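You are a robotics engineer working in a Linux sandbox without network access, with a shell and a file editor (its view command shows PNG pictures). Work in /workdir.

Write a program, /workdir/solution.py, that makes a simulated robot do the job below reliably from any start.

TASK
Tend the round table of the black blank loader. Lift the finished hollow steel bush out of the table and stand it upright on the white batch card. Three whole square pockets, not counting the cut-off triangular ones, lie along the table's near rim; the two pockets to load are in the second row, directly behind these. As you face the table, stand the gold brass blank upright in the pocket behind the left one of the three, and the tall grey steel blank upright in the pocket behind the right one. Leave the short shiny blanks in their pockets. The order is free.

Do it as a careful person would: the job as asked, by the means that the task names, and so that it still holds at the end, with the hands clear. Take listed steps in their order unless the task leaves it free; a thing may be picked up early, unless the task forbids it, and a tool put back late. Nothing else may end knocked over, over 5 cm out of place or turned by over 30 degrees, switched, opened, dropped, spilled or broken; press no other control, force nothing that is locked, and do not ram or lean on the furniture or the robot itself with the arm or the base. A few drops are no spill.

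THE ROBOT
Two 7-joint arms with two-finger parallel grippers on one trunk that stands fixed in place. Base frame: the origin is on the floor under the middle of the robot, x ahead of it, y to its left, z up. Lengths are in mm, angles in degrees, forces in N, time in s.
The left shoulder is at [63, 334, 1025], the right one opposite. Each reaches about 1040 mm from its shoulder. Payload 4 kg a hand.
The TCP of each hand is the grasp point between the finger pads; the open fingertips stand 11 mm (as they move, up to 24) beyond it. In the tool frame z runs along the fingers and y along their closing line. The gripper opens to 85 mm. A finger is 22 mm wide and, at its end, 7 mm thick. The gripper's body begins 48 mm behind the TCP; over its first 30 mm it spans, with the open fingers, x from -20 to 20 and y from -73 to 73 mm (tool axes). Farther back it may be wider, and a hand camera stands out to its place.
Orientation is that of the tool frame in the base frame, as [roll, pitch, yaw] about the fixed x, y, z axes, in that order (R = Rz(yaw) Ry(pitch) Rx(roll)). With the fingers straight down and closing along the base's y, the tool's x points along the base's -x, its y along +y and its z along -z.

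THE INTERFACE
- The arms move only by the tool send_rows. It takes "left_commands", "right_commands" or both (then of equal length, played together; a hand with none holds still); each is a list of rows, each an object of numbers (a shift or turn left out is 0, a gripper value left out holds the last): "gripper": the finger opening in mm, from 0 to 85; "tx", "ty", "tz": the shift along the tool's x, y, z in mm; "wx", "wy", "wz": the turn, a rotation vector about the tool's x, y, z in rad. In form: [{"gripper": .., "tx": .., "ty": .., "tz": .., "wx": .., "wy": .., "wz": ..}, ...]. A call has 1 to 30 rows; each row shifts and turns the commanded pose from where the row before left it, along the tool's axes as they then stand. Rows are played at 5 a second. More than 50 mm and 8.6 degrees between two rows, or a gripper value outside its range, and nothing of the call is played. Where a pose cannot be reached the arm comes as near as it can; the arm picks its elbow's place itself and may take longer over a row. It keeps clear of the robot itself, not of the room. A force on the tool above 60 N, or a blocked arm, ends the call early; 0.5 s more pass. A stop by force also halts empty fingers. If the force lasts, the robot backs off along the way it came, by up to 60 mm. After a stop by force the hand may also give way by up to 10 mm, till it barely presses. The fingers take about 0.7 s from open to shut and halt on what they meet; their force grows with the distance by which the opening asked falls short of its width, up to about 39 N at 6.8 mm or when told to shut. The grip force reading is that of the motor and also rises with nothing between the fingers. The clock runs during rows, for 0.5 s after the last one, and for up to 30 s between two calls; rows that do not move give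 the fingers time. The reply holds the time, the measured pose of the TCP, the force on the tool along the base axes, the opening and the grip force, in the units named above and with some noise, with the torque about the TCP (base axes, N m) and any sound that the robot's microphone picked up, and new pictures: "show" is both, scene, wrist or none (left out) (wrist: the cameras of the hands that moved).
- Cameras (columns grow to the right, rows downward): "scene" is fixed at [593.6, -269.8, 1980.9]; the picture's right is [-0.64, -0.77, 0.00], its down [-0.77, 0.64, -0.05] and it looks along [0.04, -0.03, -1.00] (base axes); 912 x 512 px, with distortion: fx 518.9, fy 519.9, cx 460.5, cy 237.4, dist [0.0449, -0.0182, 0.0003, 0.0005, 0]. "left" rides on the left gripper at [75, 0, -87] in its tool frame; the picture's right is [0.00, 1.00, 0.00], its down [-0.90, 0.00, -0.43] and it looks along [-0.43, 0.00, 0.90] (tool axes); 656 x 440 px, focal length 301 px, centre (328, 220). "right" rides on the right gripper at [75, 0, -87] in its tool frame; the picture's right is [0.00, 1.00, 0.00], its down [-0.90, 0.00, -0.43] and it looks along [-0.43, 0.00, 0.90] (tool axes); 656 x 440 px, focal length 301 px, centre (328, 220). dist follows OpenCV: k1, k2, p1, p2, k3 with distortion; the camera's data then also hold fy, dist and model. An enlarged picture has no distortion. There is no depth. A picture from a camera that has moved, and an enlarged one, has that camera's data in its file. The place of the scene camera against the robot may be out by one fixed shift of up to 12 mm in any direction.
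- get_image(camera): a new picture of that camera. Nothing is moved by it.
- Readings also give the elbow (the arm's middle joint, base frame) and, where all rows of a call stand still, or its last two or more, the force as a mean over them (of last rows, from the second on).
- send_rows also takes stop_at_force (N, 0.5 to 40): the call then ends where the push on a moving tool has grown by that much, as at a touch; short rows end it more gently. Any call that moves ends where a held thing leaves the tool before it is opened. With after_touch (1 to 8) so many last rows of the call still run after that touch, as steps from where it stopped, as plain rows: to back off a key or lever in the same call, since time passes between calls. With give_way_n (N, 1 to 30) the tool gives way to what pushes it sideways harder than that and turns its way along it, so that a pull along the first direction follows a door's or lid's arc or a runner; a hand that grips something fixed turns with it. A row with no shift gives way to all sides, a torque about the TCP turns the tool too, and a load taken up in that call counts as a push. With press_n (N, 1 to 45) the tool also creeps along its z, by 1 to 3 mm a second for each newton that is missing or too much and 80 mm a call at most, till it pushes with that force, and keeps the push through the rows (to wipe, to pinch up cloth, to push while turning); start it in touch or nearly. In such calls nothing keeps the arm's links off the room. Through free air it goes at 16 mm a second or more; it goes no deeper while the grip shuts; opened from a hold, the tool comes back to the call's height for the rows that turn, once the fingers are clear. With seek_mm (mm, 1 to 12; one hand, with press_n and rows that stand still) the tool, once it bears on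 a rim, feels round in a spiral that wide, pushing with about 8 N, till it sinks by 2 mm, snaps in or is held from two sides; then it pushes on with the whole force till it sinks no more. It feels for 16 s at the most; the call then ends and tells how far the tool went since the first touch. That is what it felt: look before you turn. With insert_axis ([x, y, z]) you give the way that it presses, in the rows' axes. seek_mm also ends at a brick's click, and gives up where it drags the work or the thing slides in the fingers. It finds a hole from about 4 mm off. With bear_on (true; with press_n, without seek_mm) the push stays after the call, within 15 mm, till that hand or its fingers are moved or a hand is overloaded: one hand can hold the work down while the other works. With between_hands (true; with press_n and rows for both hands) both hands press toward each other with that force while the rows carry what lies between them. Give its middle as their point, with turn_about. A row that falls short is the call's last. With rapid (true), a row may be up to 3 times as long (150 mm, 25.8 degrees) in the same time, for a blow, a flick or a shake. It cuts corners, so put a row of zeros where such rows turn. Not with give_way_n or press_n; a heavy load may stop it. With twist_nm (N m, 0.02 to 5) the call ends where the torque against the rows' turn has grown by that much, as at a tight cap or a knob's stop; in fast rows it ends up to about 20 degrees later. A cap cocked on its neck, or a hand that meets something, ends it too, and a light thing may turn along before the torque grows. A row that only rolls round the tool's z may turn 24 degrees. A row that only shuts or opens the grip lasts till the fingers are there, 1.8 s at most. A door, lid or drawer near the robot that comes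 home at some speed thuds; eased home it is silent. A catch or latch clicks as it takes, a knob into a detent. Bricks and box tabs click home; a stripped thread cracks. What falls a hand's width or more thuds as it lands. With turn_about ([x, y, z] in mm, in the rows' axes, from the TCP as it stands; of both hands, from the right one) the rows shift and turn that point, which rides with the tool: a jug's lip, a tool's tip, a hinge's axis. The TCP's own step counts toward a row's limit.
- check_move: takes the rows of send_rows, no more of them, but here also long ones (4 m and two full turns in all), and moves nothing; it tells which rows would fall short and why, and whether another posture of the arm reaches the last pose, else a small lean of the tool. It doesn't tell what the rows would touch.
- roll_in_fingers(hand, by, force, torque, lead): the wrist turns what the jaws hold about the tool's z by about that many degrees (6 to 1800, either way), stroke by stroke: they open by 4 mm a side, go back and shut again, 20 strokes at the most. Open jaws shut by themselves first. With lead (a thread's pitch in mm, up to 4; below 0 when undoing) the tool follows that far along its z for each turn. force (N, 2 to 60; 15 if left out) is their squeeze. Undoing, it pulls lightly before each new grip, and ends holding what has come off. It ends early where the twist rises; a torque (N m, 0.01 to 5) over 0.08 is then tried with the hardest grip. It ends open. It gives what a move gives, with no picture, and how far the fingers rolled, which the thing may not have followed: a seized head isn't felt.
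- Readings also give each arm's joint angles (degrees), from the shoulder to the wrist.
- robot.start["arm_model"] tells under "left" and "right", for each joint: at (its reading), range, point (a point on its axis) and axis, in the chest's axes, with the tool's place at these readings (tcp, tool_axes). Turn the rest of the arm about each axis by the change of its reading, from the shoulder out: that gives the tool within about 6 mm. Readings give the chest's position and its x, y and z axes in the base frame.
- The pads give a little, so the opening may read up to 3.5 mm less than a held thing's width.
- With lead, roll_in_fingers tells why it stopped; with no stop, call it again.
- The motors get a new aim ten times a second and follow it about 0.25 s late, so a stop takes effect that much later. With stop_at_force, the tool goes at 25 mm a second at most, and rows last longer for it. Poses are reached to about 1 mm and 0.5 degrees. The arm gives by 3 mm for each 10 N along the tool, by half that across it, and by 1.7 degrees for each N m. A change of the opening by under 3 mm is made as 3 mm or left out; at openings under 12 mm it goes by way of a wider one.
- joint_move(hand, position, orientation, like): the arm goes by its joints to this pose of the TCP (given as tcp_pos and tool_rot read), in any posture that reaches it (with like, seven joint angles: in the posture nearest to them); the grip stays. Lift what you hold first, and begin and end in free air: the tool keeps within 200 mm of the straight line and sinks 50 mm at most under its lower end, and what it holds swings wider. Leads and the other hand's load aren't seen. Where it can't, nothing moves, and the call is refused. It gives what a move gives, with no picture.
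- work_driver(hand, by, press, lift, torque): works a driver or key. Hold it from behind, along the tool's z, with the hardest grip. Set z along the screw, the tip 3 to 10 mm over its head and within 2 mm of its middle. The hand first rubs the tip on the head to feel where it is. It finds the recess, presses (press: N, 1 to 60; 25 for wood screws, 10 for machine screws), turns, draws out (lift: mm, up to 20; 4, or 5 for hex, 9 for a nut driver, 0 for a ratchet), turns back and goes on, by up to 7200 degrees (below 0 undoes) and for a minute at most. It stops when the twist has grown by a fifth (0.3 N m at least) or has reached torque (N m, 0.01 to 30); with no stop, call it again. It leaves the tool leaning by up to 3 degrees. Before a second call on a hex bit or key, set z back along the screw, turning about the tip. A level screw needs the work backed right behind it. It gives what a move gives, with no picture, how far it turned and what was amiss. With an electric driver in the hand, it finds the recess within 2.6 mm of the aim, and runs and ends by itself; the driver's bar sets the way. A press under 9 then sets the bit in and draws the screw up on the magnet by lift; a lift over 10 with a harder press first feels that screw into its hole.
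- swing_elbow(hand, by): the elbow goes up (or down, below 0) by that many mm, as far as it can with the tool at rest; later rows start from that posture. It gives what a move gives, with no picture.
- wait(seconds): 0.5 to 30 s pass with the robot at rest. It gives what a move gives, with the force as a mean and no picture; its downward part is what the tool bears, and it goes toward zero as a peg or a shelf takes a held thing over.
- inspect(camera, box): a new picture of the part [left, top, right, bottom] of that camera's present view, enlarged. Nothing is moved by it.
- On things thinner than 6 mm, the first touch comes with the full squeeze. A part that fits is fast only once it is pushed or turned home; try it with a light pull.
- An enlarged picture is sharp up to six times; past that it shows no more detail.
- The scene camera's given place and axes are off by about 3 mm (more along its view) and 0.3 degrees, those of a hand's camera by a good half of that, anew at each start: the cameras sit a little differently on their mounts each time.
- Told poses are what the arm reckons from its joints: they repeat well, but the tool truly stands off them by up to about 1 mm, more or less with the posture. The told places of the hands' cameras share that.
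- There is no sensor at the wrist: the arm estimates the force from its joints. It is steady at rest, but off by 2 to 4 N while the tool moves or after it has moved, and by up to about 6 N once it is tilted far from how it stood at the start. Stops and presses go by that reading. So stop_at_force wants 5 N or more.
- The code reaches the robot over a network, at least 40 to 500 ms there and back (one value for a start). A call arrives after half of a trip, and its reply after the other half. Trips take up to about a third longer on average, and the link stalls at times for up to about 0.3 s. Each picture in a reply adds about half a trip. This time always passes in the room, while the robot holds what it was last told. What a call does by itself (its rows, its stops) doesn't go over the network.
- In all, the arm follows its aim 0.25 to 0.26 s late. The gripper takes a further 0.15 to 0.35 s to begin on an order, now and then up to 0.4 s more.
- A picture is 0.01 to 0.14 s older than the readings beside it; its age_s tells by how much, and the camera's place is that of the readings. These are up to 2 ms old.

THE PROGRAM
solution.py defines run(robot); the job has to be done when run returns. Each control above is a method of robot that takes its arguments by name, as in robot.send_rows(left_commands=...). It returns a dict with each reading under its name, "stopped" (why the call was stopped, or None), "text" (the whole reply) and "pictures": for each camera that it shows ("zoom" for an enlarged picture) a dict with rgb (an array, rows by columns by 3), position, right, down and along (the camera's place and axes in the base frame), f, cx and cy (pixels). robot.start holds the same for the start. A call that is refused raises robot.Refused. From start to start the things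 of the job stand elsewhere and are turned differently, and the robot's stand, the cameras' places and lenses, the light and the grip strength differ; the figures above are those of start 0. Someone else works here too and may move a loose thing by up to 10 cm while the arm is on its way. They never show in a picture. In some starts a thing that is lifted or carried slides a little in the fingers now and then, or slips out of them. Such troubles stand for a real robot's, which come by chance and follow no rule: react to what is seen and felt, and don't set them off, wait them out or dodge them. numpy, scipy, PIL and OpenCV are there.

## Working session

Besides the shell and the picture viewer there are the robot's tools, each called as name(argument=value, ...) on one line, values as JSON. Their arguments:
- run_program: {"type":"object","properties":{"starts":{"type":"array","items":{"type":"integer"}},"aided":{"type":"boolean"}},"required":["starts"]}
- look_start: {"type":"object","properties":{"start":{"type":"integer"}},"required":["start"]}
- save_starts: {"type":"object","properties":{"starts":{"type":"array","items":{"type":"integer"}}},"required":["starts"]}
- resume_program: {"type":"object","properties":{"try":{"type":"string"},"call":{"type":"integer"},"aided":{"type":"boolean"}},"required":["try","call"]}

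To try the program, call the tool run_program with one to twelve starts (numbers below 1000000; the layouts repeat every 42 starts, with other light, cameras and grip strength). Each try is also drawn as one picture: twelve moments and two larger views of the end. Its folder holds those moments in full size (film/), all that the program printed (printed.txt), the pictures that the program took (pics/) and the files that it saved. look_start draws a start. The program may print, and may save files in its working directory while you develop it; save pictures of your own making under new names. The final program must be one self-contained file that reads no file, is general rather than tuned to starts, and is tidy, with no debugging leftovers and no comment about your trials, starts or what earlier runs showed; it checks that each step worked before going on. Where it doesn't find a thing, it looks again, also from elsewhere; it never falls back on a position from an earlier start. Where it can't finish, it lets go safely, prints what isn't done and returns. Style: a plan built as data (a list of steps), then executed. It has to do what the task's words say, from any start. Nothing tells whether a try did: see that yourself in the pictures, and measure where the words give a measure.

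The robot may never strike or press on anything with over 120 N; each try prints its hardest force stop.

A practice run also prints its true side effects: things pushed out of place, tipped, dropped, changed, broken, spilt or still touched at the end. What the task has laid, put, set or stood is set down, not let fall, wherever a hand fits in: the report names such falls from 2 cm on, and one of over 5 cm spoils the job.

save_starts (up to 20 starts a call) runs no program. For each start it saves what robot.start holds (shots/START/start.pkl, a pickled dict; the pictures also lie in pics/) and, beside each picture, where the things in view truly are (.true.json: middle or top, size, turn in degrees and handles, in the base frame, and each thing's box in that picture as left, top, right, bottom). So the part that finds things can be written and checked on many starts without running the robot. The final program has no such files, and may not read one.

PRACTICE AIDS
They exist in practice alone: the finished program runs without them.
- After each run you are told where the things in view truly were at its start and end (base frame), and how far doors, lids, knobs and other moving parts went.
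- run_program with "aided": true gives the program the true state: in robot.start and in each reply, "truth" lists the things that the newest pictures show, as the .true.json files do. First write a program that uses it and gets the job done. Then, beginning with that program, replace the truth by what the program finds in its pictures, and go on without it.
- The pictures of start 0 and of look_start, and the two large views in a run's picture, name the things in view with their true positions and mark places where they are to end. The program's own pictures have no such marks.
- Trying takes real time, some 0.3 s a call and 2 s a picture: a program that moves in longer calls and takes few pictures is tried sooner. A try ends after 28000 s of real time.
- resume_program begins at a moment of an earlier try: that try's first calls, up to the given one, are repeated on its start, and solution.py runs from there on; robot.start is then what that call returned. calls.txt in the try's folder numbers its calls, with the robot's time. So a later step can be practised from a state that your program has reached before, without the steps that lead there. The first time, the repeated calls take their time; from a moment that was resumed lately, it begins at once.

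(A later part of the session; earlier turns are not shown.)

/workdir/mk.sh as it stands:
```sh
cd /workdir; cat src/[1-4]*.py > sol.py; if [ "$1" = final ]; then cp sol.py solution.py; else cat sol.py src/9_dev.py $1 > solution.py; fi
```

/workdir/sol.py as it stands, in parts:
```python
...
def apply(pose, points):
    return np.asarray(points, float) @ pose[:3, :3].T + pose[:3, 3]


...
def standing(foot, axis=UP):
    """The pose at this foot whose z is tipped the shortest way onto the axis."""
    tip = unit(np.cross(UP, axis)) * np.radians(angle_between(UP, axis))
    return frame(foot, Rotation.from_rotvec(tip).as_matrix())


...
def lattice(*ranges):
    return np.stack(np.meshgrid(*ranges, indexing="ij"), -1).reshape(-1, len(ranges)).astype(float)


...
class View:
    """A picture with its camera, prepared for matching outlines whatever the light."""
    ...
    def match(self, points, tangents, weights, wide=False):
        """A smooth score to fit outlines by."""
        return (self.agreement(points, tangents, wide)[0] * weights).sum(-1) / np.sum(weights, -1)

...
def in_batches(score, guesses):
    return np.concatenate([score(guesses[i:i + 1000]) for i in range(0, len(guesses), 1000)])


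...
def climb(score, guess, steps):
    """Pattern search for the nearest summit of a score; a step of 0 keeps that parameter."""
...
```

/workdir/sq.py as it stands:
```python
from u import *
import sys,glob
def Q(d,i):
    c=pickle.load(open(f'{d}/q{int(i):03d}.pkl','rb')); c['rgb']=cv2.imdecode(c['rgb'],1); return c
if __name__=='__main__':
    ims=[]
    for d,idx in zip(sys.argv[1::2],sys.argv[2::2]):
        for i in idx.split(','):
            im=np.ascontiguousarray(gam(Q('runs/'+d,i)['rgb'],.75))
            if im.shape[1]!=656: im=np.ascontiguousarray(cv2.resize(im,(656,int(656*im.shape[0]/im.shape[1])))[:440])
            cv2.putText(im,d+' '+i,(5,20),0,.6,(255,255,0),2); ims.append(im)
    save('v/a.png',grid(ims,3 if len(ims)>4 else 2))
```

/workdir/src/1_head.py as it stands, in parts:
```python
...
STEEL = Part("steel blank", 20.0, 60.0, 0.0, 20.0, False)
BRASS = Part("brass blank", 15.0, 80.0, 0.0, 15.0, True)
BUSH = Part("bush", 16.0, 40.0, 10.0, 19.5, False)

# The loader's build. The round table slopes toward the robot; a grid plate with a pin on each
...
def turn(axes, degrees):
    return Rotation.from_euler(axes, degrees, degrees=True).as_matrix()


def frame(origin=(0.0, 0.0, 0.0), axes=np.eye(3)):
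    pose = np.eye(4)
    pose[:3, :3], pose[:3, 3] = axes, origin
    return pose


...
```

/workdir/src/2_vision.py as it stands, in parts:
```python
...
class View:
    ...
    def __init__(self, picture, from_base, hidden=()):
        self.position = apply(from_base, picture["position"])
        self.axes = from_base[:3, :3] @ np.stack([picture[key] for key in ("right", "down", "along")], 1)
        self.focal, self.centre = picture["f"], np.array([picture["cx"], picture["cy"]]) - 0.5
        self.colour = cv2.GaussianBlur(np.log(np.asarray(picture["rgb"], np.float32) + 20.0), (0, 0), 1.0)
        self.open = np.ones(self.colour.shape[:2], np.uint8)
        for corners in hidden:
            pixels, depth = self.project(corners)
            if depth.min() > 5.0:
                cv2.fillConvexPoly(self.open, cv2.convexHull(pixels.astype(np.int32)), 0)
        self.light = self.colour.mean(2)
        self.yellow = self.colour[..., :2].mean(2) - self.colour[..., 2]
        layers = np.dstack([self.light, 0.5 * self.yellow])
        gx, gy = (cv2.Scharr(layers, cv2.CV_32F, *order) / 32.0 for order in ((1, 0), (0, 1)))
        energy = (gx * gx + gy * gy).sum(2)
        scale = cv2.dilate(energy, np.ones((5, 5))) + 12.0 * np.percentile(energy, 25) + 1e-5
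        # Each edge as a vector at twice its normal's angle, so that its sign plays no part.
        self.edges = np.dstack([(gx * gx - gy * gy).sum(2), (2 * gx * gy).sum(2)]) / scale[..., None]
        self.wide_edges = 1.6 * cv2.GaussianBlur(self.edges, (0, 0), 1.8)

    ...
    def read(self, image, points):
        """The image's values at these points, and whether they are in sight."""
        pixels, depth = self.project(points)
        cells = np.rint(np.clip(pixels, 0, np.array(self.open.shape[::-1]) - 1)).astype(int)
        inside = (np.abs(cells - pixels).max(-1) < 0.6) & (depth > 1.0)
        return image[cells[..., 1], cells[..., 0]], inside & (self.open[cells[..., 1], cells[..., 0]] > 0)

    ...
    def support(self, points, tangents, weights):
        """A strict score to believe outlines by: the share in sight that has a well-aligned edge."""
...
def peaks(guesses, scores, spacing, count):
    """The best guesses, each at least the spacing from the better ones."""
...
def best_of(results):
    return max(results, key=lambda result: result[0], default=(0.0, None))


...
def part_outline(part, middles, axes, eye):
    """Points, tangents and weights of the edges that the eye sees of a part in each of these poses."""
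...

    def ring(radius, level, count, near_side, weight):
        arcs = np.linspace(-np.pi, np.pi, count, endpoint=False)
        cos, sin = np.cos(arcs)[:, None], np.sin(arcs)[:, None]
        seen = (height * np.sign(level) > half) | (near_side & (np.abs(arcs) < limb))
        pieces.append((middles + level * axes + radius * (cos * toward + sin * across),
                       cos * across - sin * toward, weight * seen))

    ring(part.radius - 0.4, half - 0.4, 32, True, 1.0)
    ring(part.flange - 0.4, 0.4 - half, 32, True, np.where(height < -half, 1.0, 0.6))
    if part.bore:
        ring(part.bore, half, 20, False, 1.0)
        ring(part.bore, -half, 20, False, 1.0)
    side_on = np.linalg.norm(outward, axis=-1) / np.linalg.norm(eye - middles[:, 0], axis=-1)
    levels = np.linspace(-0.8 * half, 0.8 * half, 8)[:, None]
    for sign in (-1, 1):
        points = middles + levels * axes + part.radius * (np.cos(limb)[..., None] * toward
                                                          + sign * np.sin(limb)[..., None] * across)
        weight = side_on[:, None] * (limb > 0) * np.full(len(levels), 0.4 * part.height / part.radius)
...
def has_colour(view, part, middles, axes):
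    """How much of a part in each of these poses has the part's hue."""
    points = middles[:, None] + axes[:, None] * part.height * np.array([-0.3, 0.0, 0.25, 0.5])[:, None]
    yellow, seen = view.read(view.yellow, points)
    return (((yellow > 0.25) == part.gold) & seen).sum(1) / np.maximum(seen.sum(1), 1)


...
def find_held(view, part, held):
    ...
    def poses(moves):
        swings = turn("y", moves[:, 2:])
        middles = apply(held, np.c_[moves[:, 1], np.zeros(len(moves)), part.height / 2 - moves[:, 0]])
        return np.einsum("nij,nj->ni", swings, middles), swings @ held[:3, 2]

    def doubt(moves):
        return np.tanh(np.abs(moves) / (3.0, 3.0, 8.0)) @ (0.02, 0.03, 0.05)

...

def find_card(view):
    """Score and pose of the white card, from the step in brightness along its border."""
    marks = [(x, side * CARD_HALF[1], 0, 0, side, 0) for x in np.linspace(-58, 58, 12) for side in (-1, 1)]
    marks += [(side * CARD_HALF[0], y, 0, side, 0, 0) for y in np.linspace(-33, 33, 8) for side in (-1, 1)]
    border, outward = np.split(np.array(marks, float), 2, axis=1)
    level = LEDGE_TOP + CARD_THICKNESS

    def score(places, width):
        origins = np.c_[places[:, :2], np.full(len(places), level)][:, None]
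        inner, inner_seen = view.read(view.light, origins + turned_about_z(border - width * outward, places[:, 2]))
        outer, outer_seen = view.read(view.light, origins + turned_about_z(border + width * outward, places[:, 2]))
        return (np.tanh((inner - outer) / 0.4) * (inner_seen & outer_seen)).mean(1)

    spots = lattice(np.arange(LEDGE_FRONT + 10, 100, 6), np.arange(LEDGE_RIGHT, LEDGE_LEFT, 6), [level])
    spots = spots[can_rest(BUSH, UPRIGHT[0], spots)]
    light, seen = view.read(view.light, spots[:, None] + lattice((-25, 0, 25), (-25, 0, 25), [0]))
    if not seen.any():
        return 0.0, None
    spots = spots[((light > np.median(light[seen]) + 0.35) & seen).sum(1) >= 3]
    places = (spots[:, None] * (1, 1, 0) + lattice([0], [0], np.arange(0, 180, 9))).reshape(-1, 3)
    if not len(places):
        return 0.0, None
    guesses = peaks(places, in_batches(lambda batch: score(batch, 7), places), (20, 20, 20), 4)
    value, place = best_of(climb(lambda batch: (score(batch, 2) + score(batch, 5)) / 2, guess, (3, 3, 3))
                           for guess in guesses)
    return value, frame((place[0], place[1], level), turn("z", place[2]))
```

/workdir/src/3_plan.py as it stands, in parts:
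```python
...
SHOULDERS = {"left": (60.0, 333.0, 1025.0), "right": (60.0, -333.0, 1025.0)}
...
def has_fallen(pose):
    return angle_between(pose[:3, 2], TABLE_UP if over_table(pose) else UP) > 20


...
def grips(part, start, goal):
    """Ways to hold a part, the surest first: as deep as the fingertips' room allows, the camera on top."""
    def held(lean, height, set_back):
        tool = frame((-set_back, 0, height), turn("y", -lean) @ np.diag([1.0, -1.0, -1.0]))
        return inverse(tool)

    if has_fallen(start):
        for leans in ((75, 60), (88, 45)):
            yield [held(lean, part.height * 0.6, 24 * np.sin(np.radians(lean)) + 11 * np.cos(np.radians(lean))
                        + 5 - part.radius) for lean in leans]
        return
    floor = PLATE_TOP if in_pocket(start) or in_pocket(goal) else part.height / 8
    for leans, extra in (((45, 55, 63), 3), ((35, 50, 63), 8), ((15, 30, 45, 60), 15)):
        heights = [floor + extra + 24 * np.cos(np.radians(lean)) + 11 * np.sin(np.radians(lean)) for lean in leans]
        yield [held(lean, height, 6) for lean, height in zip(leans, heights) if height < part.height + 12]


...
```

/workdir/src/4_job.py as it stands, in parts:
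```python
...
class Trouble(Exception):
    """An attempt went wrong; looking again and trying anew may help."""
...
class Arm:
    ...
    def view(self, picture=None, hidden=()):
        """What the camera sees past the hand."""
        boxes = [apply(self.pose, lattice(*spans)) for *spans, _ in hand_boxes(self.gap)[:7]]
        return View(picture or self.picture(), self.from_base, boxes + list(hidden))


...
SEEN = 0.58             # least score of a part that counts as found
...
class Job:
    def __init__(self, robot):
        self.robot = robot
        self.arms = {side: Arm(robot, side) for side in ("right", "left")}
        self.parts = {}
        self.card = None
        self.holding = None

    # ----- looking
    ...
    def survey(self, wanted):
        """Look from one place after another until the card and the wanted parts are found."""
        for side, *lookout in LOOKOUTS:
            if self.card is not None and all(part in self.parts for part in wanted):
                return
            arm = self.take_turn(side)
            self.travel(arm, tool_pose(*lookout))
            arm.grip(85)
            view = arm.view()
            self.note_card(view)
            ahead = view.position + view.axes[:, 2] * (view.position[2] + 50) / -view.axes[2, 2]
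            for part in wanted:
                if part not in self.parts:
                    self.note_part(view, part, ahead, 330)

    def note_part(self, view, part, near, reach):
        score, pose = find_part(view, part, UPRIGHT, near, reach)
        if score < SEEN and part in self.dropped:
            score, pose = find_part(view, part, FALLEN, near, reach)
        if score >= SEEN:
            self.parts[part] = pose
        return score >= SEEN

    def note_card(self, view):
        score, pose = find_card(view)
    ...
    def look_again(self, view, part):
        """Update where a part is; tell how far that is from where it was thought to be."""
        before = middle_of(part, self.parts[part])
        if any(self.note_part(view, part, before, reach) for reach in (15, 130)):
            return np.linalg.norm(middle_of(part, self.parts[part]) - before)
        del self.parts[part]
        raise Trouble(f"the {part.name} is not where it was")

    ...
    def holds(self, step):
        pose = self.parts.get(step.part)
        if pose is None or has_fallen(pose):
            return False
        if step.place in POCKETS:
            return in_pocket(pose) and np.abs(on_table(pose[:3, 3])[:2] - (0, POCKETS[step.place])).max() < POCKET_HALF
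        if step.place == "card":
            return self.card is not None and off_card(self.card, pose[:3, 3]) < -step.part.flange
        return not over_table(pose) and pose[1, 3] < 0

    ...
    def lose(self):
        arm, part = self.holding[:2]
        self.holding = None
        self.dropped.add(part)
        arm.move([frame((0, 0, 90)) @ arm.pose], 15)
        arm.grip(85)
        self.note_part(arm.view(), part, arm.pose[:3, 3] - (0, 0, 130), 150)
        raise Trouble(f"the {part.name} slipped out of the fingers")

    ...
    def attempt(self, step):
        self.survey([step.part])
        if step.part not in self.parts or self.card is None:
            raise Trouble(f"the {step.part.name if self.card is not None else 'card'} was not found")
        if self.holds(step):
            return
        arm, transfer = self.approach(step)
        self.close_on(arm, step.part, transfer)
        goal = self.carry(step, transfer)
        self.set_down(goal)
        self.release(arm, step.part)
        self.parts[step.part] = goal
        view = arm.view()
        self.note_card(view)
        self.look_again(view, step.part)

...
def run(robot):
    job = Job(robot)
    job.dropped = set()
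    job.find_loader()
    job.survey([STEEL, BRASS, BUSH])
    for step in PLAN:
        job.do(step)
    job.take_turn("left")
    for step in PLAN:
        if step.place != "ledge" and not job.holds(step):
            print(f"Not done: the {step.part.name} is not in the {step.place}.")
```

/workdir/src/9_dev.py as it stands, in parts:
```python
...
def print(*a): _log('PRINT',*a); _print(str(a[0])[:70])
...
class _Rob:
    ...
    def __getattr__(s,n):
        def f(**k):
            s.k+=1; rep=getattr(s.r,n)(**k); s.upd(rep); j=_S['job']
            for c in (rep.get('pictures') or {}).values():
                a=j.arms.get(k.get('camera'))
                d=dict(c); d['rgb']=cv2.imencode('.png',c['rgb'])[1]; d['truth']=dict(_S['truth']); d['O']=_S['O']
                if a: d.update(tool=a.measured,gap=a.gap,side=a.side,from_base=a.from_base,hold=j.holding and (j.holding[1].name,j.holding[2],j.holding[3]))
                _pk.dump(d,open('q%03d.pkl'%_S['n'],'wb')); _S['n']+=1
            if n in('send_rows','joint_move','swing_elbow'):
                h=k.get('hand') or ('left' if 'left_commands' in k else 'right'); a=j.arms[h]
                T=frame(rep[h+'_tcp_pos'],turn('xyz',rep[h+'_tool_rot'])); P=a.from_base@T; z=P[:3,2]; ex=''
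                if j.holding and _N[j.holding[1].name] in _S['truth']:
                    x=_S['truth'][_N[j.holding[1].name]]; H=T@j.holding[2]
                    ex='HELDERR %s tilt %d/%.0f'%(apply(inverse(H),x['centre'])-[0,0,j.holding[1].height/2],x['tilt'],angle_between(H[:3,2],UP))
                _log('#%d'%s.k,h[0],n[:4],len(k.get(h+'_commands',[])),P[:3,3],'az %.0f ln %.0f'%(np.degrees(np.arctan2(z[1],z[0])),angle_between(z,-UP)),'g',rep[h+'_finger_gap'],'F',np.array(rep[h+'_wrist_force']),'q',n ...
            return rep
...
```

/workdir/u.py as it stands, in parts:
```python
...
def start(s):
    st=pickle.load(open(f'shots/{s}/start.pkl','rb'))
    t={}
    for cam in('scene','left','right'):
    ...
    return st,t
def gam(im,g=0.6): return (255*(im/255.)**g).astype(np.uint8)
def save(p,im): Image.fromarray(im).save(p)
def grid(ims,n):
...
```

View /workdir/v/a.png

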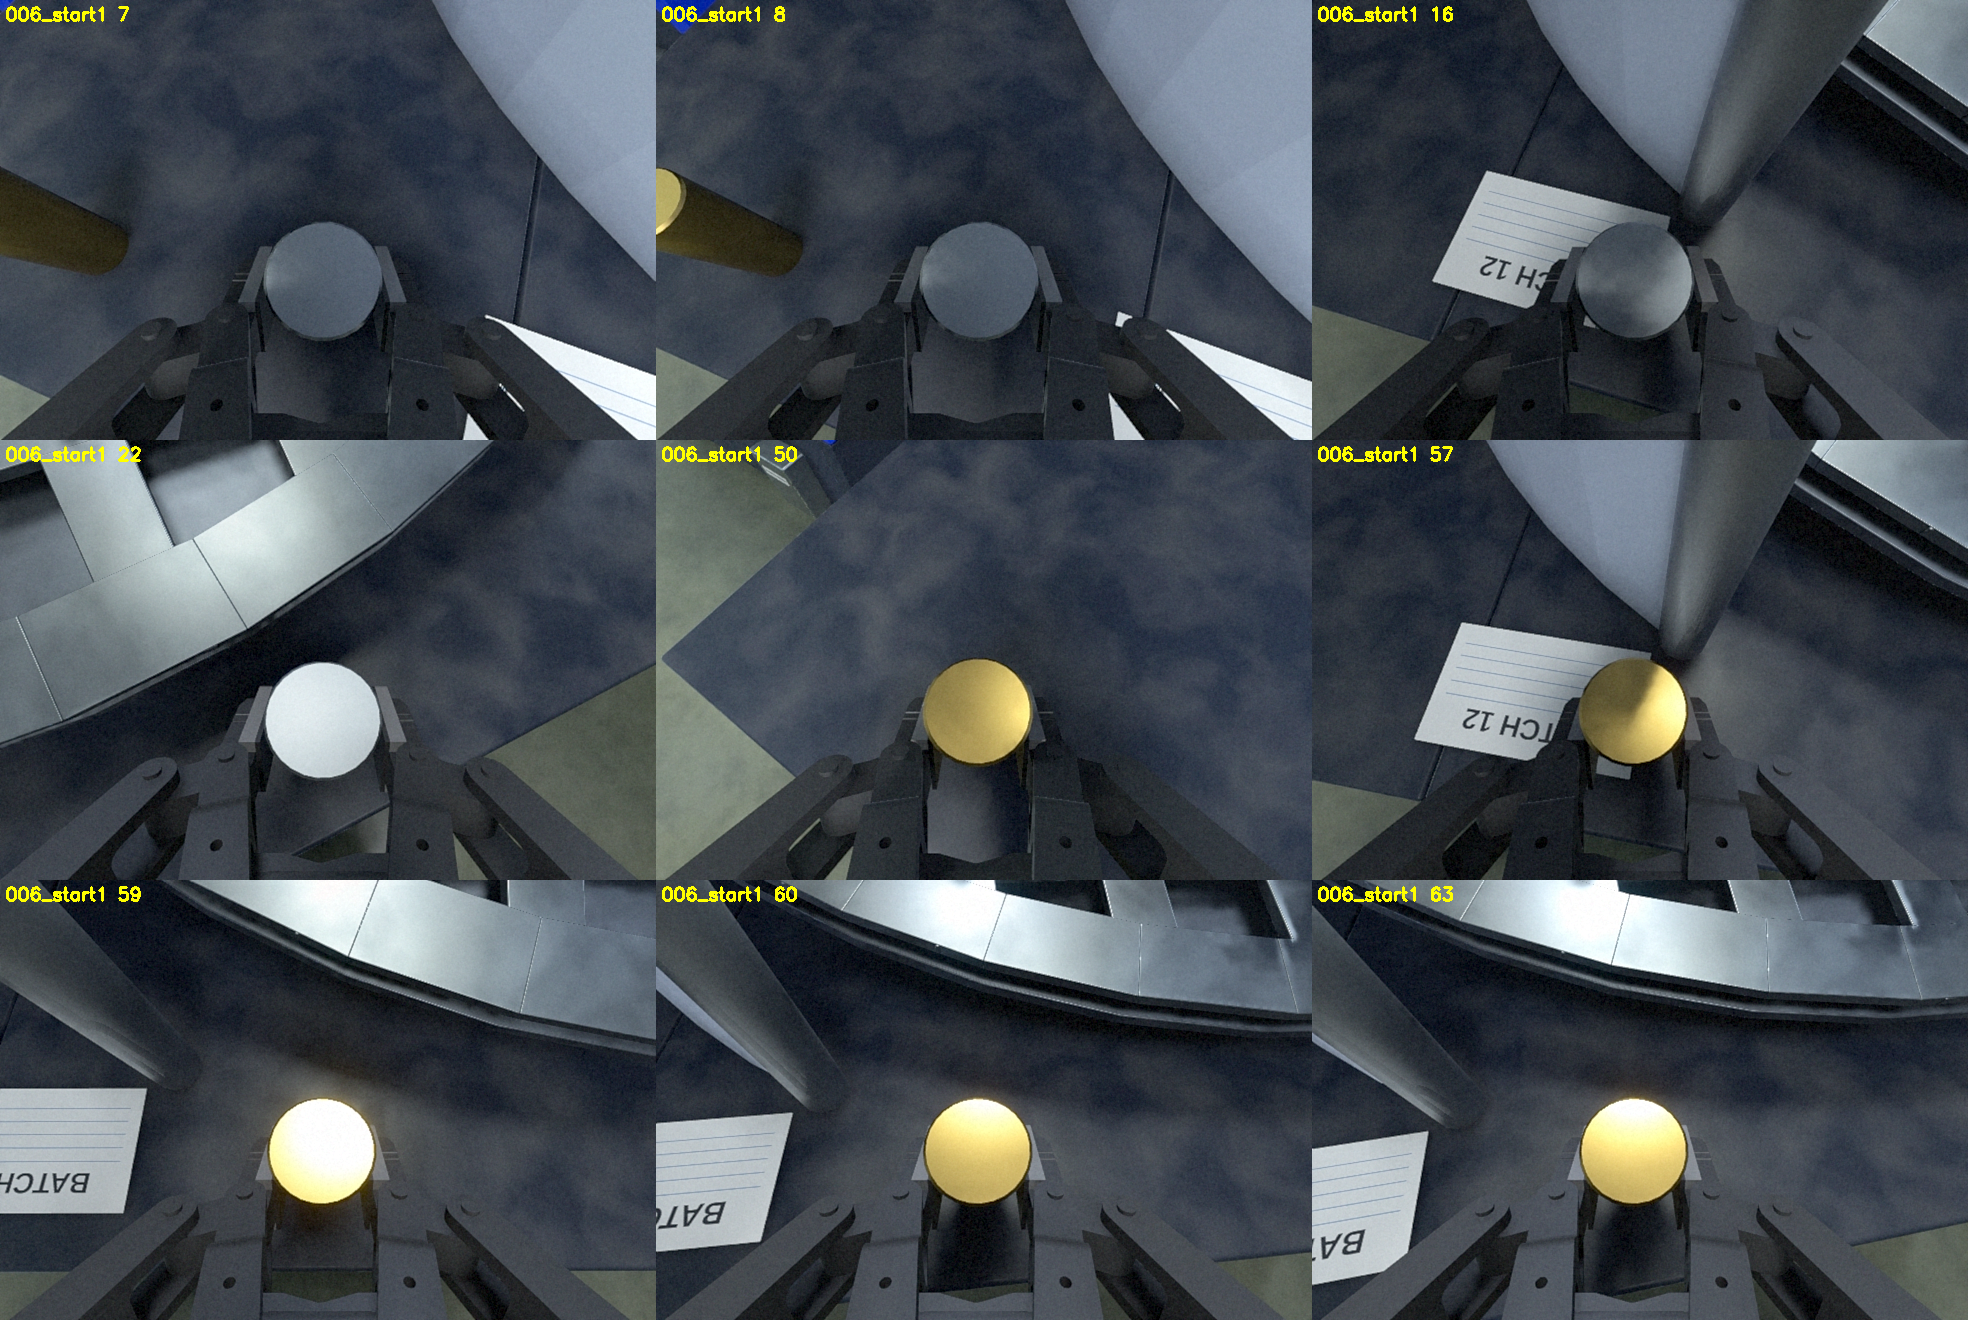

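```bash
cd /workdir && python - <<'E'
from sq import *
ims=[]
for i in (7,16,22,50,57,59,35,40,44):
    im=Q('runs/006_start1',i)['rgb'][190:370,235:415]
    ims.append(cv2.resize(gam(im,.6),None,fx=3.4,fy=3.4,interpolation=cv2.INTER_CUBIC))
save('v/a.png',grid(ims,3))
E
grep -n "PRINT\|MOVED\|STOP\|CRASH" runs/006_start1/log.txt | cut -c1-220; tail -60 runs/006_start1/log.txt | cut -c1-200
```

```text
73: 108.0 #68 r send 2 [-19.3 -89.   43.8] az -20 ln 59 g 39.6 F [-2.4  0.9 -3.8] q [-163  -39 -145  107   12  -19  -41] HELDERR [-0.8  0.2  2.6] tilt 15/15 STOP and): the force on the tool changed by a 
106: 151.0 #100 r send 2 [-207.3  -46.9  -50.9] az -35 ln 45 g 31.6 F [-0.2  0.2 -2.3] q [-141  -39 -133  130   -6  -15  -37] HELDERR [-0.6 -0.1  0.6] tilt 0/0 STOP and): the force on the tool changed by a 
198: 271.5 #191 r send 2 [-211.9  226.   -48.2] az -5 ln 40 g 29.6 F [-1.1  0.  -4.4] q [-116  -38 -136  121   11   -4  -51] HELDERR [-4.7  0.2  3.8] tilt 5/1 STOP and): the force on the tool changed by a 
205: 276.1 PRINT brass blank to the left pocket: the brass blank is not where it was
228: 311.8 PRINT brass blank to the left pocket: the brass blank is not where it was
251: 346.2 PRINT brass blank to the left pocket: the brass blank is not where it was
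274: 382.8 PRINT brass blank to the left pocket: the brass blank is not where it was
297: 417.2 PRINT brass blank to the left pocket: the brass blank is not where it was
320: 453.0 PRINT brass blank to the left pocket: the brass blank is not where it was
343: 488.7 PRINT brass blank to the left pocket: the brass blank is not where it was
366: 523.6 PRINT brass blank to the left pocket: the brass blank is not where it was
389: 558.7 PRINT brass blank to the left pocket: the brass blank is not where it was
412: 595.6 PRINT brass blank to the left pocket: the brass blank is not where it was
425: 612.9 MOVED brass blank [-210.  228.  -56.] [-210.  283.  -81.] 90 0.0
427: 612.9 MOVED brass blank [-210.  283.  -81.] [-210.  272.  -80.] 89 1.0
433: 619.7 MOVED batch card [-187.  415.  -95.] [-182.  455.  -95.] 0 67.0
434: 619.7 MOVED brass blank [-210.  270.  -81.] [-227.  365.  -81.] 90 15.0
440: 624.7 MOVED batch card [-182.  455.  -95.] [-179.  471.  -95.] 0 48.0
441: 624.7 MOVED brass blank [-227.  365.  -81.] [-239.  417.  -81.] 90 33.0
448: 628.7 MOVED brass blank [-239.  417.  -81.] [-249.  442.  -81.] 90 43.0
455: 633.8 MOVED batch card [-177.  472.  -93.] [-172.  483.  -95.] 0 39.0
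456: 633.8 MOVED brass blank [-249.  443.  -81.] [-338.  454. -694.] 69 71.0
458: 633.8 MOVED brass blank [-338.  454. -694.] [-359.  379. -849.] 42 -21.0
461: 635.7 MOVED brass blank [-359.  379. -849.] [-561.  297. -901.] 90 1.0
463: 635.7 MOVED brass blank [-561.  297. -901.] [-572.  297. -901.] 90 1.0
466: 637.8 MOVED brass blank [-572.  297. -901.] [-578.  297. -901.] 90 1.0
473: 642.9 #387 r send 5 [-182.7  482.3  -57.6] az 15 ln 36 g 31.6 F [-1.1 -0.1 -1.5] q [-121  -46 -160   87   15   18  -46] HELDERR [-4.1 -0.4  1. ] tilt 9/0 STOP and): the force on the tool changed by a 
481: 659.9 PRINT Not done: the brass blank is not in the left pocket.
 612.9 MOVED brass blank [-210.  228.  -56.] [-210.  283.  -81.] 90 0.0
 612.9 #361 r send 6 [-209.4  187.1  -51.4] az -10 ln 45 g 31.6 F [-1.4 -0.2 -4.8] q [-112  -43 -129  126    9  -11  -55] HELDERR [-1.2 -0.4  0.2] tilt 0/0  
 612.9 MOVED brass blank [-210.  283.  -81.] [-210.  272.  -80.] 89 1.0
 612.9     find_held pic 143 0.71 d [ 2.1  0.  -7.4] ang 5.7 (0.4s)
 615.1 #363 r send 2 [-205.2  186.   -42.3] az -5 ln 39 g 31.6 F [-0.8 -0.3 -4.6] q [-123  -34 -139  123   18   -6  -50] HELDERR [-2.6  0.2  7.2] tilt 5/0  
 615.1     find_held pic 144 0.96 d [-0.1 -0.   4.4] ang 1.7 (0.4s)
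 616.9 #365 r send 1 [-206.8  185.6  -48.1] az -5 ln 41 g 31.6 F [-1.6 -1.7 -4.1] q [-121  -36 -136  125   16  -10  -51] HELDERR [-2.3 -0.4  3.4] tilt 4/0  
 616.9     find_held pic 145 0.92 d [0.1 0.  0.5] ang 0.0 (0.4s)
 619.7 MOVED batch card [-187.  415.  -95.] [-182.  455.  -95.] 0 67.0
 619.7 MOVED brass blank [-210.  270.  -81.] [-227.  365.  -81.] 90 15.0
 619.7 #367 r send 6 [-209.9  302.4  -47.5] az 10 ln 41 g 31.6 F [-0.1  1.1 -3.2] q [-118  -37 -144  118   19   -8  -48] HELDERR [-2.1  0.6  2.7] tilt 4/0  
 619.7     find_held pic 146 0.94 d [-0.2  0.   0.8] ang 0.8 (0.4s)
 619.7     find_card pic 146 0.68 [-180.5  454.8] err [1.9 1.9 1. ] (0.1s)
 621.7 #369 r send 1 [-209.8  302.1  -47.3] az 15 ln 41 g 31.6 F [-2.1 -0.4 -3. ] q [-123  -36 -147  120   24  -12  -46] HELDERR [-2.1  0.6  3.5] tilt 4/0  
 621.7     find_held pic 147 0.98 d [0.1 0.  0.1] ang 0.5 (0.4s)
 624.7 MOVED batch card [-182.  455.  -95.] [-179.  471.  -95.] 0 48.0
 624.7 MOVED brass blank [-227.  365.  -81.] [-239.  417.  -81.] 90 33.0
 624.7 #371 r send 3 [-209.4  360.1  -48. ] az 15 ln 41 g 31.6 F [-1.4 -2.  -2.7] q [-117  -39 -147  113   20   -5  -48] HELDERR [-2.6 -0.3  3.2] tilt 4/0  
 624.7     find_held pic 148 0.81 d [0.3 0.  5.2] ang 0.5 (0.4s)
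 624.7     find_card pic 148 0.86 [-178.2  472.4] err [1.1 3.6 1. ] (0.1s)
 626.6 #373 r send 1 [-208.6  359.1  -52. ] az 15 ln 42 g 31.6 F [-1.  -0.3 -1.6] q [-116  -40 -146  114   19   -7  -48] HELDERR [-2.6  0.5 -2. ] tilt 3/0  
 626.6     find_held pic 149 0.85 d [-0.5  0.  -1.8] ang 0.7 (0.4s)
 626.6     find_card pic 149 0.86 [-177.9  473.1] err [1.5 4.3 1. ] (0.1s)
 628.7 MOVED brass blank [-239.  417.  -81.] [-249.  442.  -81.] 90 43.0
 628.7 #375 r send 2 [-209.7  394.4  -53.5] az 15 ln 41 g 31.6 F [-1.7  0.1 -2.6] q [-113  -42 -146  109   17   -2  -50] HELDERR [-2.5  0.2 -1.5] tilt 3/0  
 628.7     find_held pic 150 0.94 d [ 0.3 -0.  -2.9] ang 1.8 (0.4s)
 628.7     find_card pic 150 0.67 [-176.4  473.9] err [2.  3.1 1. ] (0.1s)
 631.5 #377 r send 1 [-208.7  394.7  -49. ] az 15 ln 40 g 31.6 F [-2.3 -0.5 -2.6] q [-116  -40 -150  107   18    1  -49] HELDERR [-2.5 -0.1  1.1] tilt 5/0  
 631.5     find_held pic 151 0.77 d [0.4 0.  0.3] ang 2.8 (0.4s)
 631.5     find_card pic 151 0.67 [-175.2  476.1] err [ 2.1  6.3 -1. ] (0.1s)
 633.8 MOVED batch card [-177.  472.  -93.] [-172.  483.  -95.] 0 39.0
 633.8 MOVED brass blank [-249.  443.  -81.] [-338.  454. -694.] 69 71.0
 633.8 #379 r send 2 [-210.2  428.1  -50.6] az 15 ln 40 g 31.6 F [-1.7 -0.8 -2.6] q [-114  -42 -150  103   16    5  -50] HELDERR [-3.1 -0.3  0.7] tilt 5/0  
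 633.8 MOVED brass blank [-338.  454. -694.] [-359.  379. -849.] 42 -21.0
 633.8     find_held pic 152 0.81 d [1.5 0.  0.3] ang 4.0 (0.4s)
 633.8     find_card pic 152 0.65 [-172.2  483.6] err [0.1 2.8 1. ] (0.1s)
 635.7 MOVED brass blank [-359.  379. -849.] [-561.  297. -901.] 90 1.0
 635.7 #381 r send 1 [-208.5  429.1  -49.5] az 15 ln 36 g 31.6 F [-0.2  0.2 -4. ] q [-120  -40 -157   99   17   12  -47] HELDERR [-4.3 -0.2  0.9] tilt 9/0  
 635.7 MOVED brass blank [-561.  297. -901.] [-572.  297. -901.] 90 1.0
 635.7     find_held pic 153 0.92 d [-0.1  0.  -0. ] ang 0.0 (0.4s)
 635.7     find_card pic 153 0.65 [-171.9  483.6] err [0.5 2.8 1. ] (0.1s)
 637.8 MOVED brass blank [-572.  297. -901.] [-578.  297. -901.] 90 1.0
 637.8 #383 r send 2 [-205.9  459.1  -49.7] az 15 ln 35 g 31.6 F [-1.4 -0.1 -4.2] q [-119  -43 -158   93   15   16  -47] HELDERR [-3.8 -0.2  1.1] tilt 9/0  
 637.8     find_held pic 154 0.79 d [-1.3  0.  -0.1] ang 0.5 (0.4s)
 637.8     find_card pic 154 0.67 [-172.2  482.5] err [0.1 1.7 1. ] (0.1s)
 640.0 #385 r send 2 [-182.5  482.   -49.9] az 16 ln 36 g 31.6 F [-1.5  0.9 -4.3] q [-121  -46 -160   86   14   19  -45] HELDERR [-4.2 -0.1  1.3] tilt 9/0  
 640.0     find_held pic 155 0.88 d [ 0.  0. -0.] ang 0.0 (0.4s)
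 640.0     find_card pic 155 0.51 [-171.5  484. ] err [0.9 3.2 1. ] (0.1s)
 642.9 #387 r send 5 [-182.7  482.3  -57.6] az 15 ln 36 g 31.6 F [-1.1 -0.1 -1.5] q [-121  -46 -160   87   15   18  -46] HELDERR [-4.1 -0.4  1. ] tilt 9/0 STOP and): the force on the tool changed by a
 642.9     find_held pic 156 0.77 d [1.2 0.  0.4] ang 2.5 (0.4s)
 645.5 #389 r send 1 [-182.4  481.8  -57.7] az 15 ln 36 g 51.6 F [-0.6 -0.4 -1.8] q [-121  -46 -160   87   15   18  -46] HELDERR [-5.2  0.4 -1.9] tilt 0/0  
 647.7 #390 r send 7 [-227.6  469.     7.2] az 16 ln 36 g 51.6 F [-0.4 -0.1 -2. ] q [-115  -37 -157   92   14   23  -46]   
 647.7     find_card pic 157 0.90 [-172.2  484. ] err [0.1 3.2 1. ] (0.1s)
 647.7     find_part pic 157 bush 0.63 [-179.2  485.9  -76. ] ax [0. 0. 1.] err [ 1.2  3.  -2. ] (0.0s)
 652.4 #392 r send 16 [-330.1   18.5  285.1] az -0 ln 50 g 51.6 F [-1.7  0.7 -1.2] q [-104   37 -148  116   58   64  -54]   
 659.9 #393 r join 0 [-327.6   18.2  283.7] az -0 ln 50 g 51.6 F [-1.7  0.1 -2.1] q [ -6 -26  -1 117  -7  39   9]   
 659.9 PRINT Not done: the brass blank is not in the left pocket.
 659.9 END steel blank [ -1.2 -89.   30.3] 15
 659.9 END brass blank [-791.5  297.  -720.7] 90
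 659.9 END bush [-8.  2. 21.] 0
```

View /workdir/v/a.png

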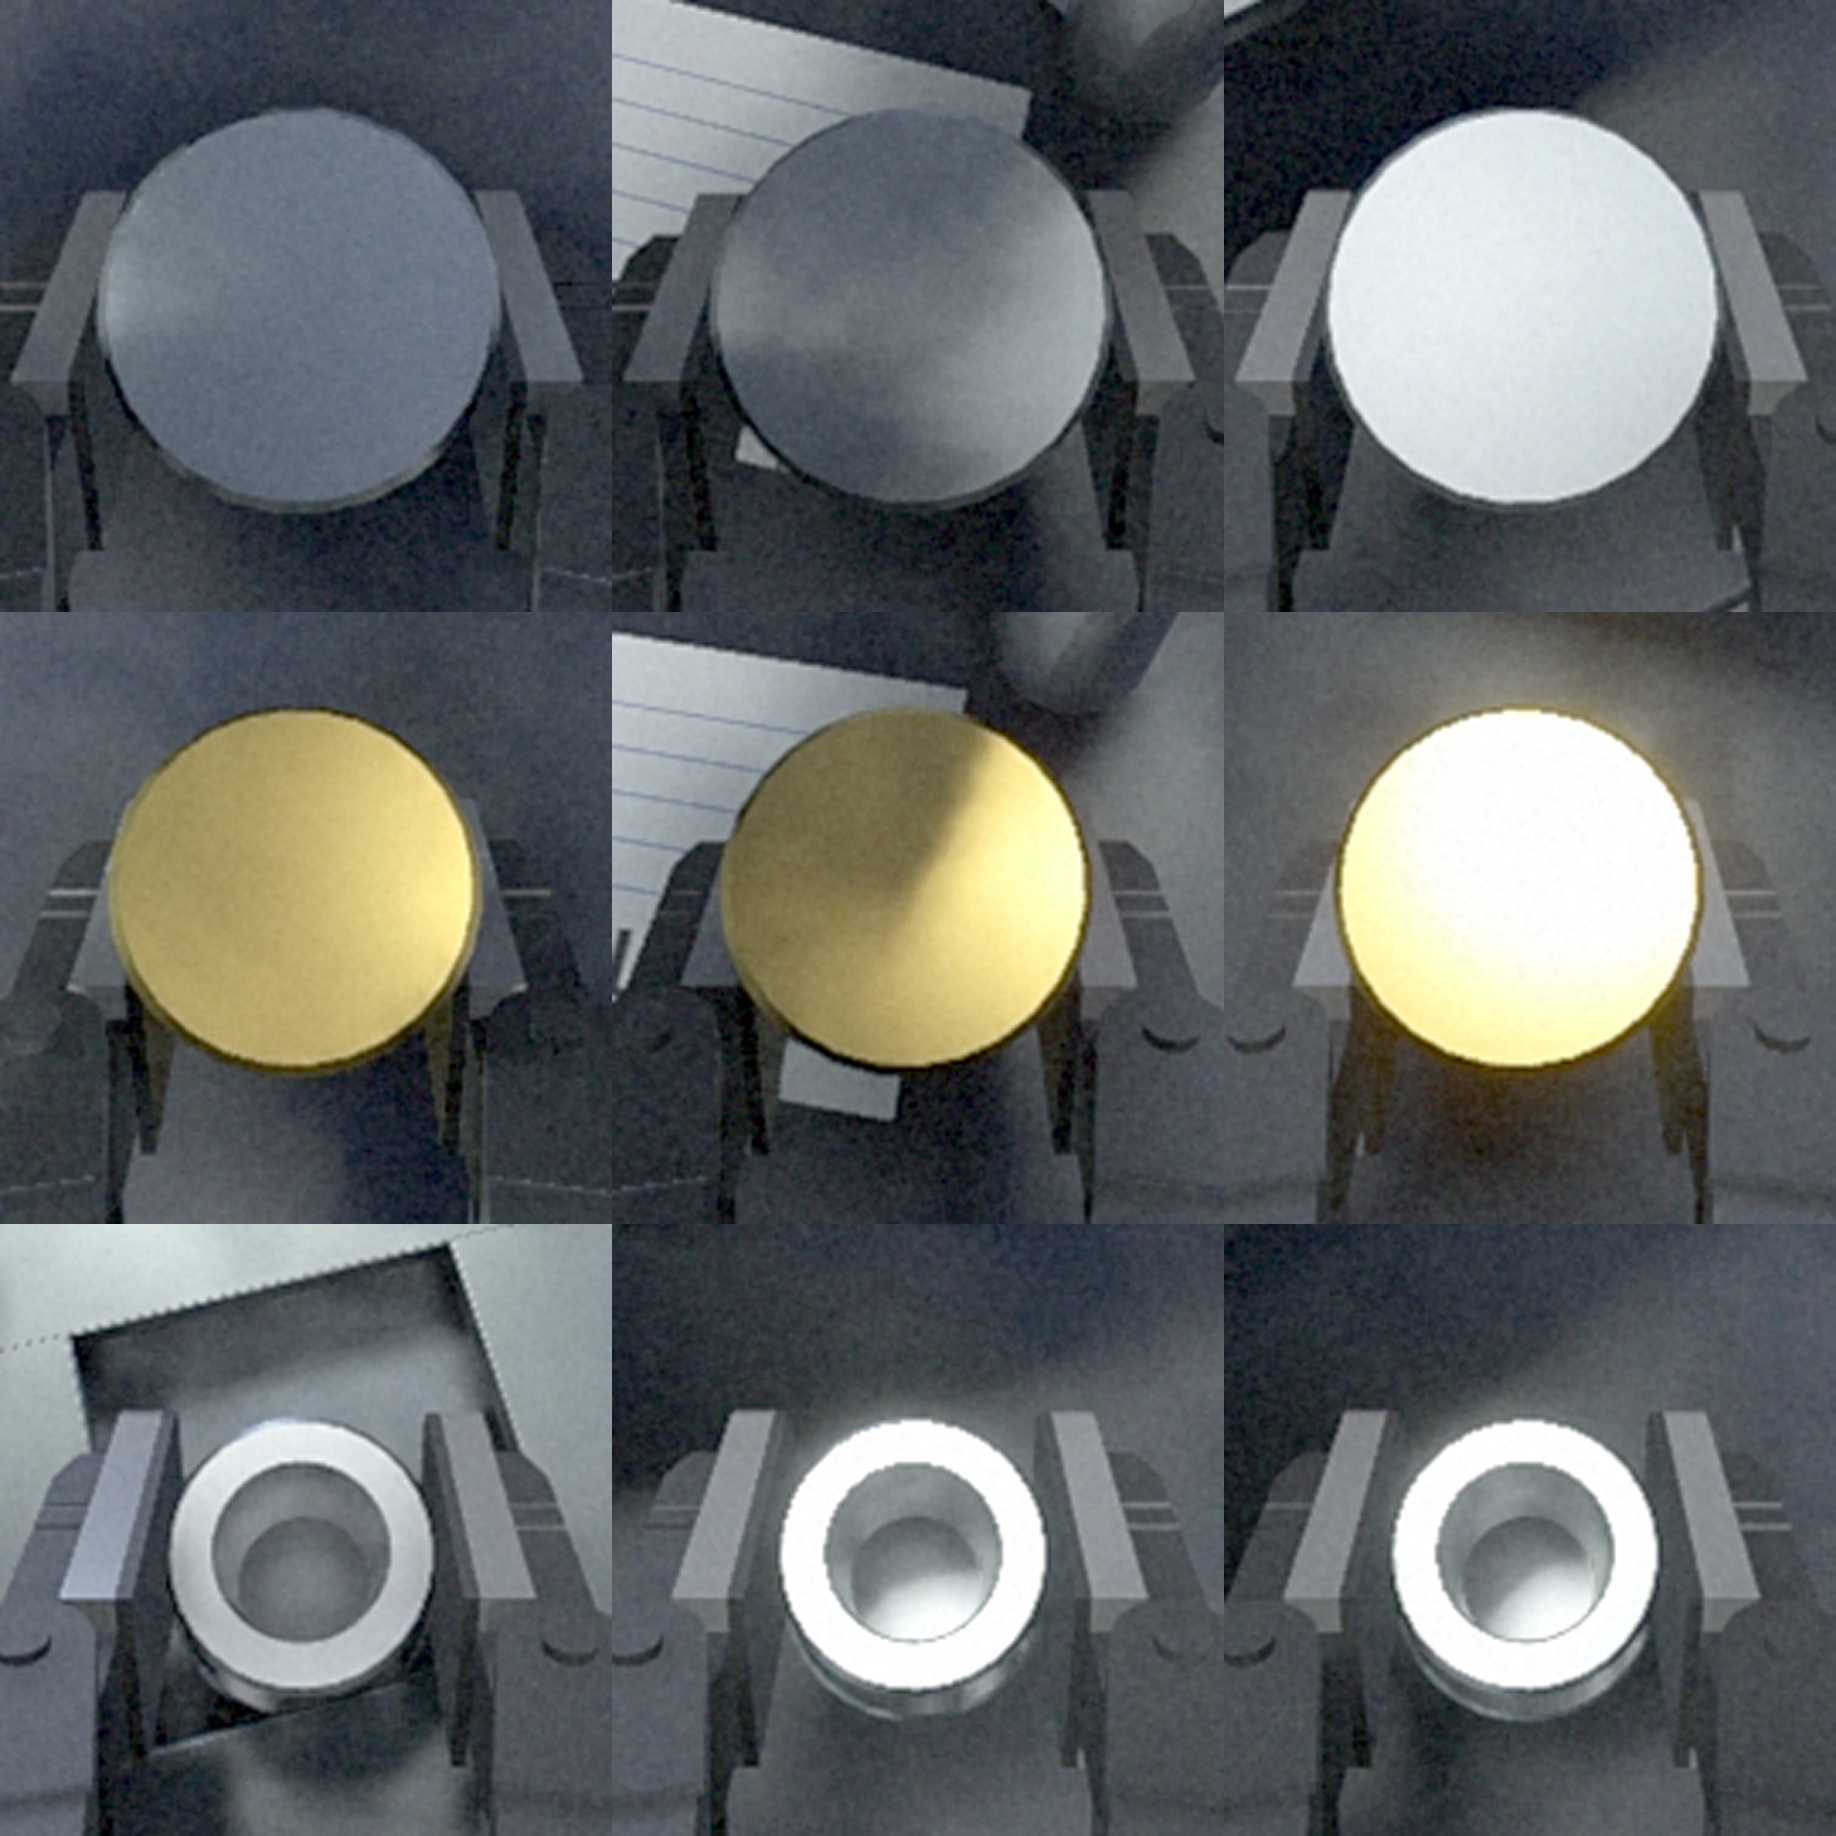

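```bash
cd /workdir && python - <<'E'
from u import *
st,t=start(0)
for j in st['arm_model']['right']['joints'] if 'joints' in st['arm_model']['right'] else st['arm_model']['right'].items(): print(j)
from sq import *
import sol as S
# fit face radius on pictures taken right after closing
for i,P,n in((7,S.STEEL,'steel blank'),(22,S.STEEL,'steel blank'),(50,S.BRASS,'brass blank'),(60,S.BRASS,'brass blank'),(35,S.BUSH,'turned bush'),(44,S.BUSH,'turned bush')):
    c=Q('runs/006_start1',i); v=S.View(c,np.eye(4)); x=c['truth'][n]; ax=S.TABLE_UP if x['tilt']>10 else S.UP
    T=S.standing(np.array(x['centre'])+ax*P.height/2,ax); a=np.linspace(0,6.28,90)
    def sc(g):
        pts=np.stack([g[:,:1]+g[:,2:]*np.cos(a),g[:,1:2]+g[:,2:]*np.sin(a),0*g[:,:1]*a],-1)
        return v.match(S.apply(T,pts),np.c_[-np.sin(a),np.cos(a),0*a]@T[:3,:3].T+0*pts,np.ones(90))
    for r in [P.radius]+([10] if P.bore else []):
        g=S.lattice(np.arange(-4,4,.3),np.arange(-4,4,.3),r+np.arange(-2,1,.25)); print(n,S.climb(sc,g[np.argmax(S.in_batches(sc,g))],(.1,.1,.1)))
E
```

```text
('at', [-50.99, 4.68, 1.05, 80.25, -0.06, 95.07, -127.9])
('range', [[-175.0, 175.0], [-126.0, 126.0], [-175.0, 175.0], [2.0, 145.0], [-175.0, 175.0], [-117.0, 117.0], [-175.0, 175.0]])
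('point', [[60.0, -330.0, -128.4], [55.8, -333.4, 0.0], [61.7, -350.7, 209.7], [77.5, -360.2, 419.3], [210.3, -519.9, 437.7], [275.3, -603.0, 447.1], [275.4, -602.9, 279.6]])
('axis', [[0.0, 0.0, 1.0], [0.7771, 0.6294, 0.0], [-0.0514, 0.0634, -0.9967], [0.7884, 0.6151, -0.0015], [-0.6128, 0.7853, -0.0883], [0.7884, 0.6152, -0.0004], [0.0004, 0.0001, 1.0]])
('slides', [False, False, False, False, False, False, False])
('tcp', [275.3, -602.9, 137.6])
('tool_axes', [[-1.0, -0.0012, 0.0004], [-0.0012, 1.0, -0.0001], [-0.0004, -0.0001, -1.0]])
steel blank (np.float64(0.5890147936848424), array([ 0.1375,  2.45  , 19.2875]))
steel blank (np.float64(0.8285340647375757), array([ 2.95  ,  0.825 , 19.1375]))
brass blank (np.float64(0.7330499116848961), array([-0.375 ,  2.7875, 14.0625]))
brass blank (np.float64(0.49352914162972483), array([-4.85  ,  2.975 , 14.0375]))
turned bush (np.float64(0.7869175083637349), array([ 1.4   ,  1.3125, 15.225 ]))
turned bush (np.float64(0.855119604655378), array([ 1.4375,  1.35  , 10.325 ]))
turned bush (np.float64(0.8544227737596339), array([ 1.425,  0.825, 15.225]))
turned bush (np.float64(0.776323901326129), array([ 1.1375,  0.9375, 10.3   ]))
```

```bash
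cd /workdir && cat > ed.py <<'E'
def sub(f,old,new,count=1):
    p='src/'+f; s=open(p).read()
    assert s.count(old)>=1,(f,old)
    assert count!=1 or s.count(old)==1,('multi',f,old)
    open(p,'w').write(s.replace(old,new))
def span(f,a,b,new):
    p='src/'+f; s=open(p).read(); i=s.index(a); j=s.index(b,i) if b else len(s)
    open(p,'w').write(s[:i]+new+s[j:])
H,V,P,J,D='1_head.py','2_vision.py','3_plan.py','4_job.py','9_dev.py'
E
python - <<'E'
from ed import *
sub(H,'40.0, 10.0, 19.5, False)\n','40.0, 10.3, 19.5, False)\nCHAMFER = 0.8\n')
sub(V,'''    ring(part.radius - 0.4, half - 0.4, 32, True, 1.0)
    ring(part.flange - 0.4, 0.4 - half, 32, True, np.where(height < -half, 1.0, 0.6))
''','''    ring(part.radius - CHAMFER, half, 32, True, 1.0)
    ring(part.flange - CHAMFER / 2, CHAMFER / 2 - half, 32, True, np.where(height < -half, 1.0, 0.6))
''')
sub(V,'''    """How much of a part in each of these poses has the part's hue."""''','''    """How much of a part in each of these poses has the part's hue; glare may be of any hue."""''')
sub(V,'''    return (((yellow > 0.25) == part.gold) & seen).sum(1) / np.maximum(seen.sum(1), 1)
''','''    fits = np.maximum((yellow > 0.25) == part.gold, 0.6 * view.read(view.glare, points)[0])
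    return (fits * seen).sum(1) / np.maximum(seen.sum(1), 1)
''')
sub(V,'''        layers = np.dstack''','''        self.glare = self.colour[..., :2].min(2) > np.log(262.0)
        layers = np.dstack''')
span(V,'    def doubt(moves):','def find_card','''    def outlines(moves):
        return part_outline(part, *poses(moves), view.position)

    def score(moves, wide=False):
        doubt = np.tanh(np.abs(moves) / (3.0, 3.0, 4.0)) @ (0.03, 0.04, 0.08)
        return view.match(*outlines(moves), wide) - doubt

    slides = lattice(np.arange(-12, part.height * 0.7, 1.0), np.arange(-6, 6.1, 0.5), [0])
    moves = lattice(np.arange(-12, part.height * 0.7, 2.0), np.arange(-15, 18, 1.5), np.arange(-60, 61, 6))
    guesses = [np.zeros(3), slides[np.argmax(in_batches(score, slides))]]
    guesses += peaks(moves, in_batches(lambda batch: score(batch, True), moves), (5, 3, 10), 6)
    _, move = best_of(climb(score, guess, (1.0, 0.5, 2.0)) for guess in guesses)
    swung = frame(axes=turn("y", move[2])) @ held @ frame((move[1], 0, -move[0]))
    return view.support(*outlines(move[None]))[0], swung


''')
sub(P,'(((45, 55, 63), 3), ((35, 50, 63), 8), ((15, 30, 45, 60), 15))','(((56, 63), 3), ((35, 48, 60), 7), ((15, 30, 45, 60), 15))')
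sub(D,"ex,('STOP '","'el',np.round(np.subtract(rep[h+'_elbow'],SHOULDERS[h])).astype(int),ex,('STOP '")
sub(D,"rep['stopped'][25:65]","rep['stopped'][30:70]")
# lost parts stay obstacles
sub(J,'''        self.card = None
        self.holding = None
''','''        self.missing = {STEEL, BRASS, BUSH}
        self.dropped = set()
        self.card = None
        self.holding = None
''')
sub(J,"    job.dropped = set()\n","")
sub(J,"all(part in self.parts for part in wanted):","not self.missing.intersection(wanted):")
sub(J,"                if part not in self.parts:\n","                if part in self.missing:\n")
sub(J,"            self.parts[part] = pose\n        return score >= SEEN\n","            self.parts[part] = pose\n            self.missing.discard(part)\n        return score >= SEEN\n")
sub(J,"        del self.parts[part]\n        raise Trouble(f\"the {part.name} is not","        self.missing.add(part)\n        raise Trouble(f\"the {part.name} is not")
sub(J,"        self.dropped.add(part)\n","        self.dropped.add(part)\n        self.missing.add(part)\n",2)
sub(J,"if step.part not in self.parts or self.card is None:","if step.part in self.missing or self.card is None:")
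sub(J,"        if pose is None or has_fallen(pose):","        if pose is None or step.part in self.missing or has_fallen(pose):")
E
sh mk.sh
cat > lg.sh <<'E'
for d in "$@"; do echo "== $d"; grep "PRINT\|MOVED\|STOP\|CRASH\|END\|plan_tr" $d/log.txt | cut -c1-230; done
E
```

```text
(no output)
```

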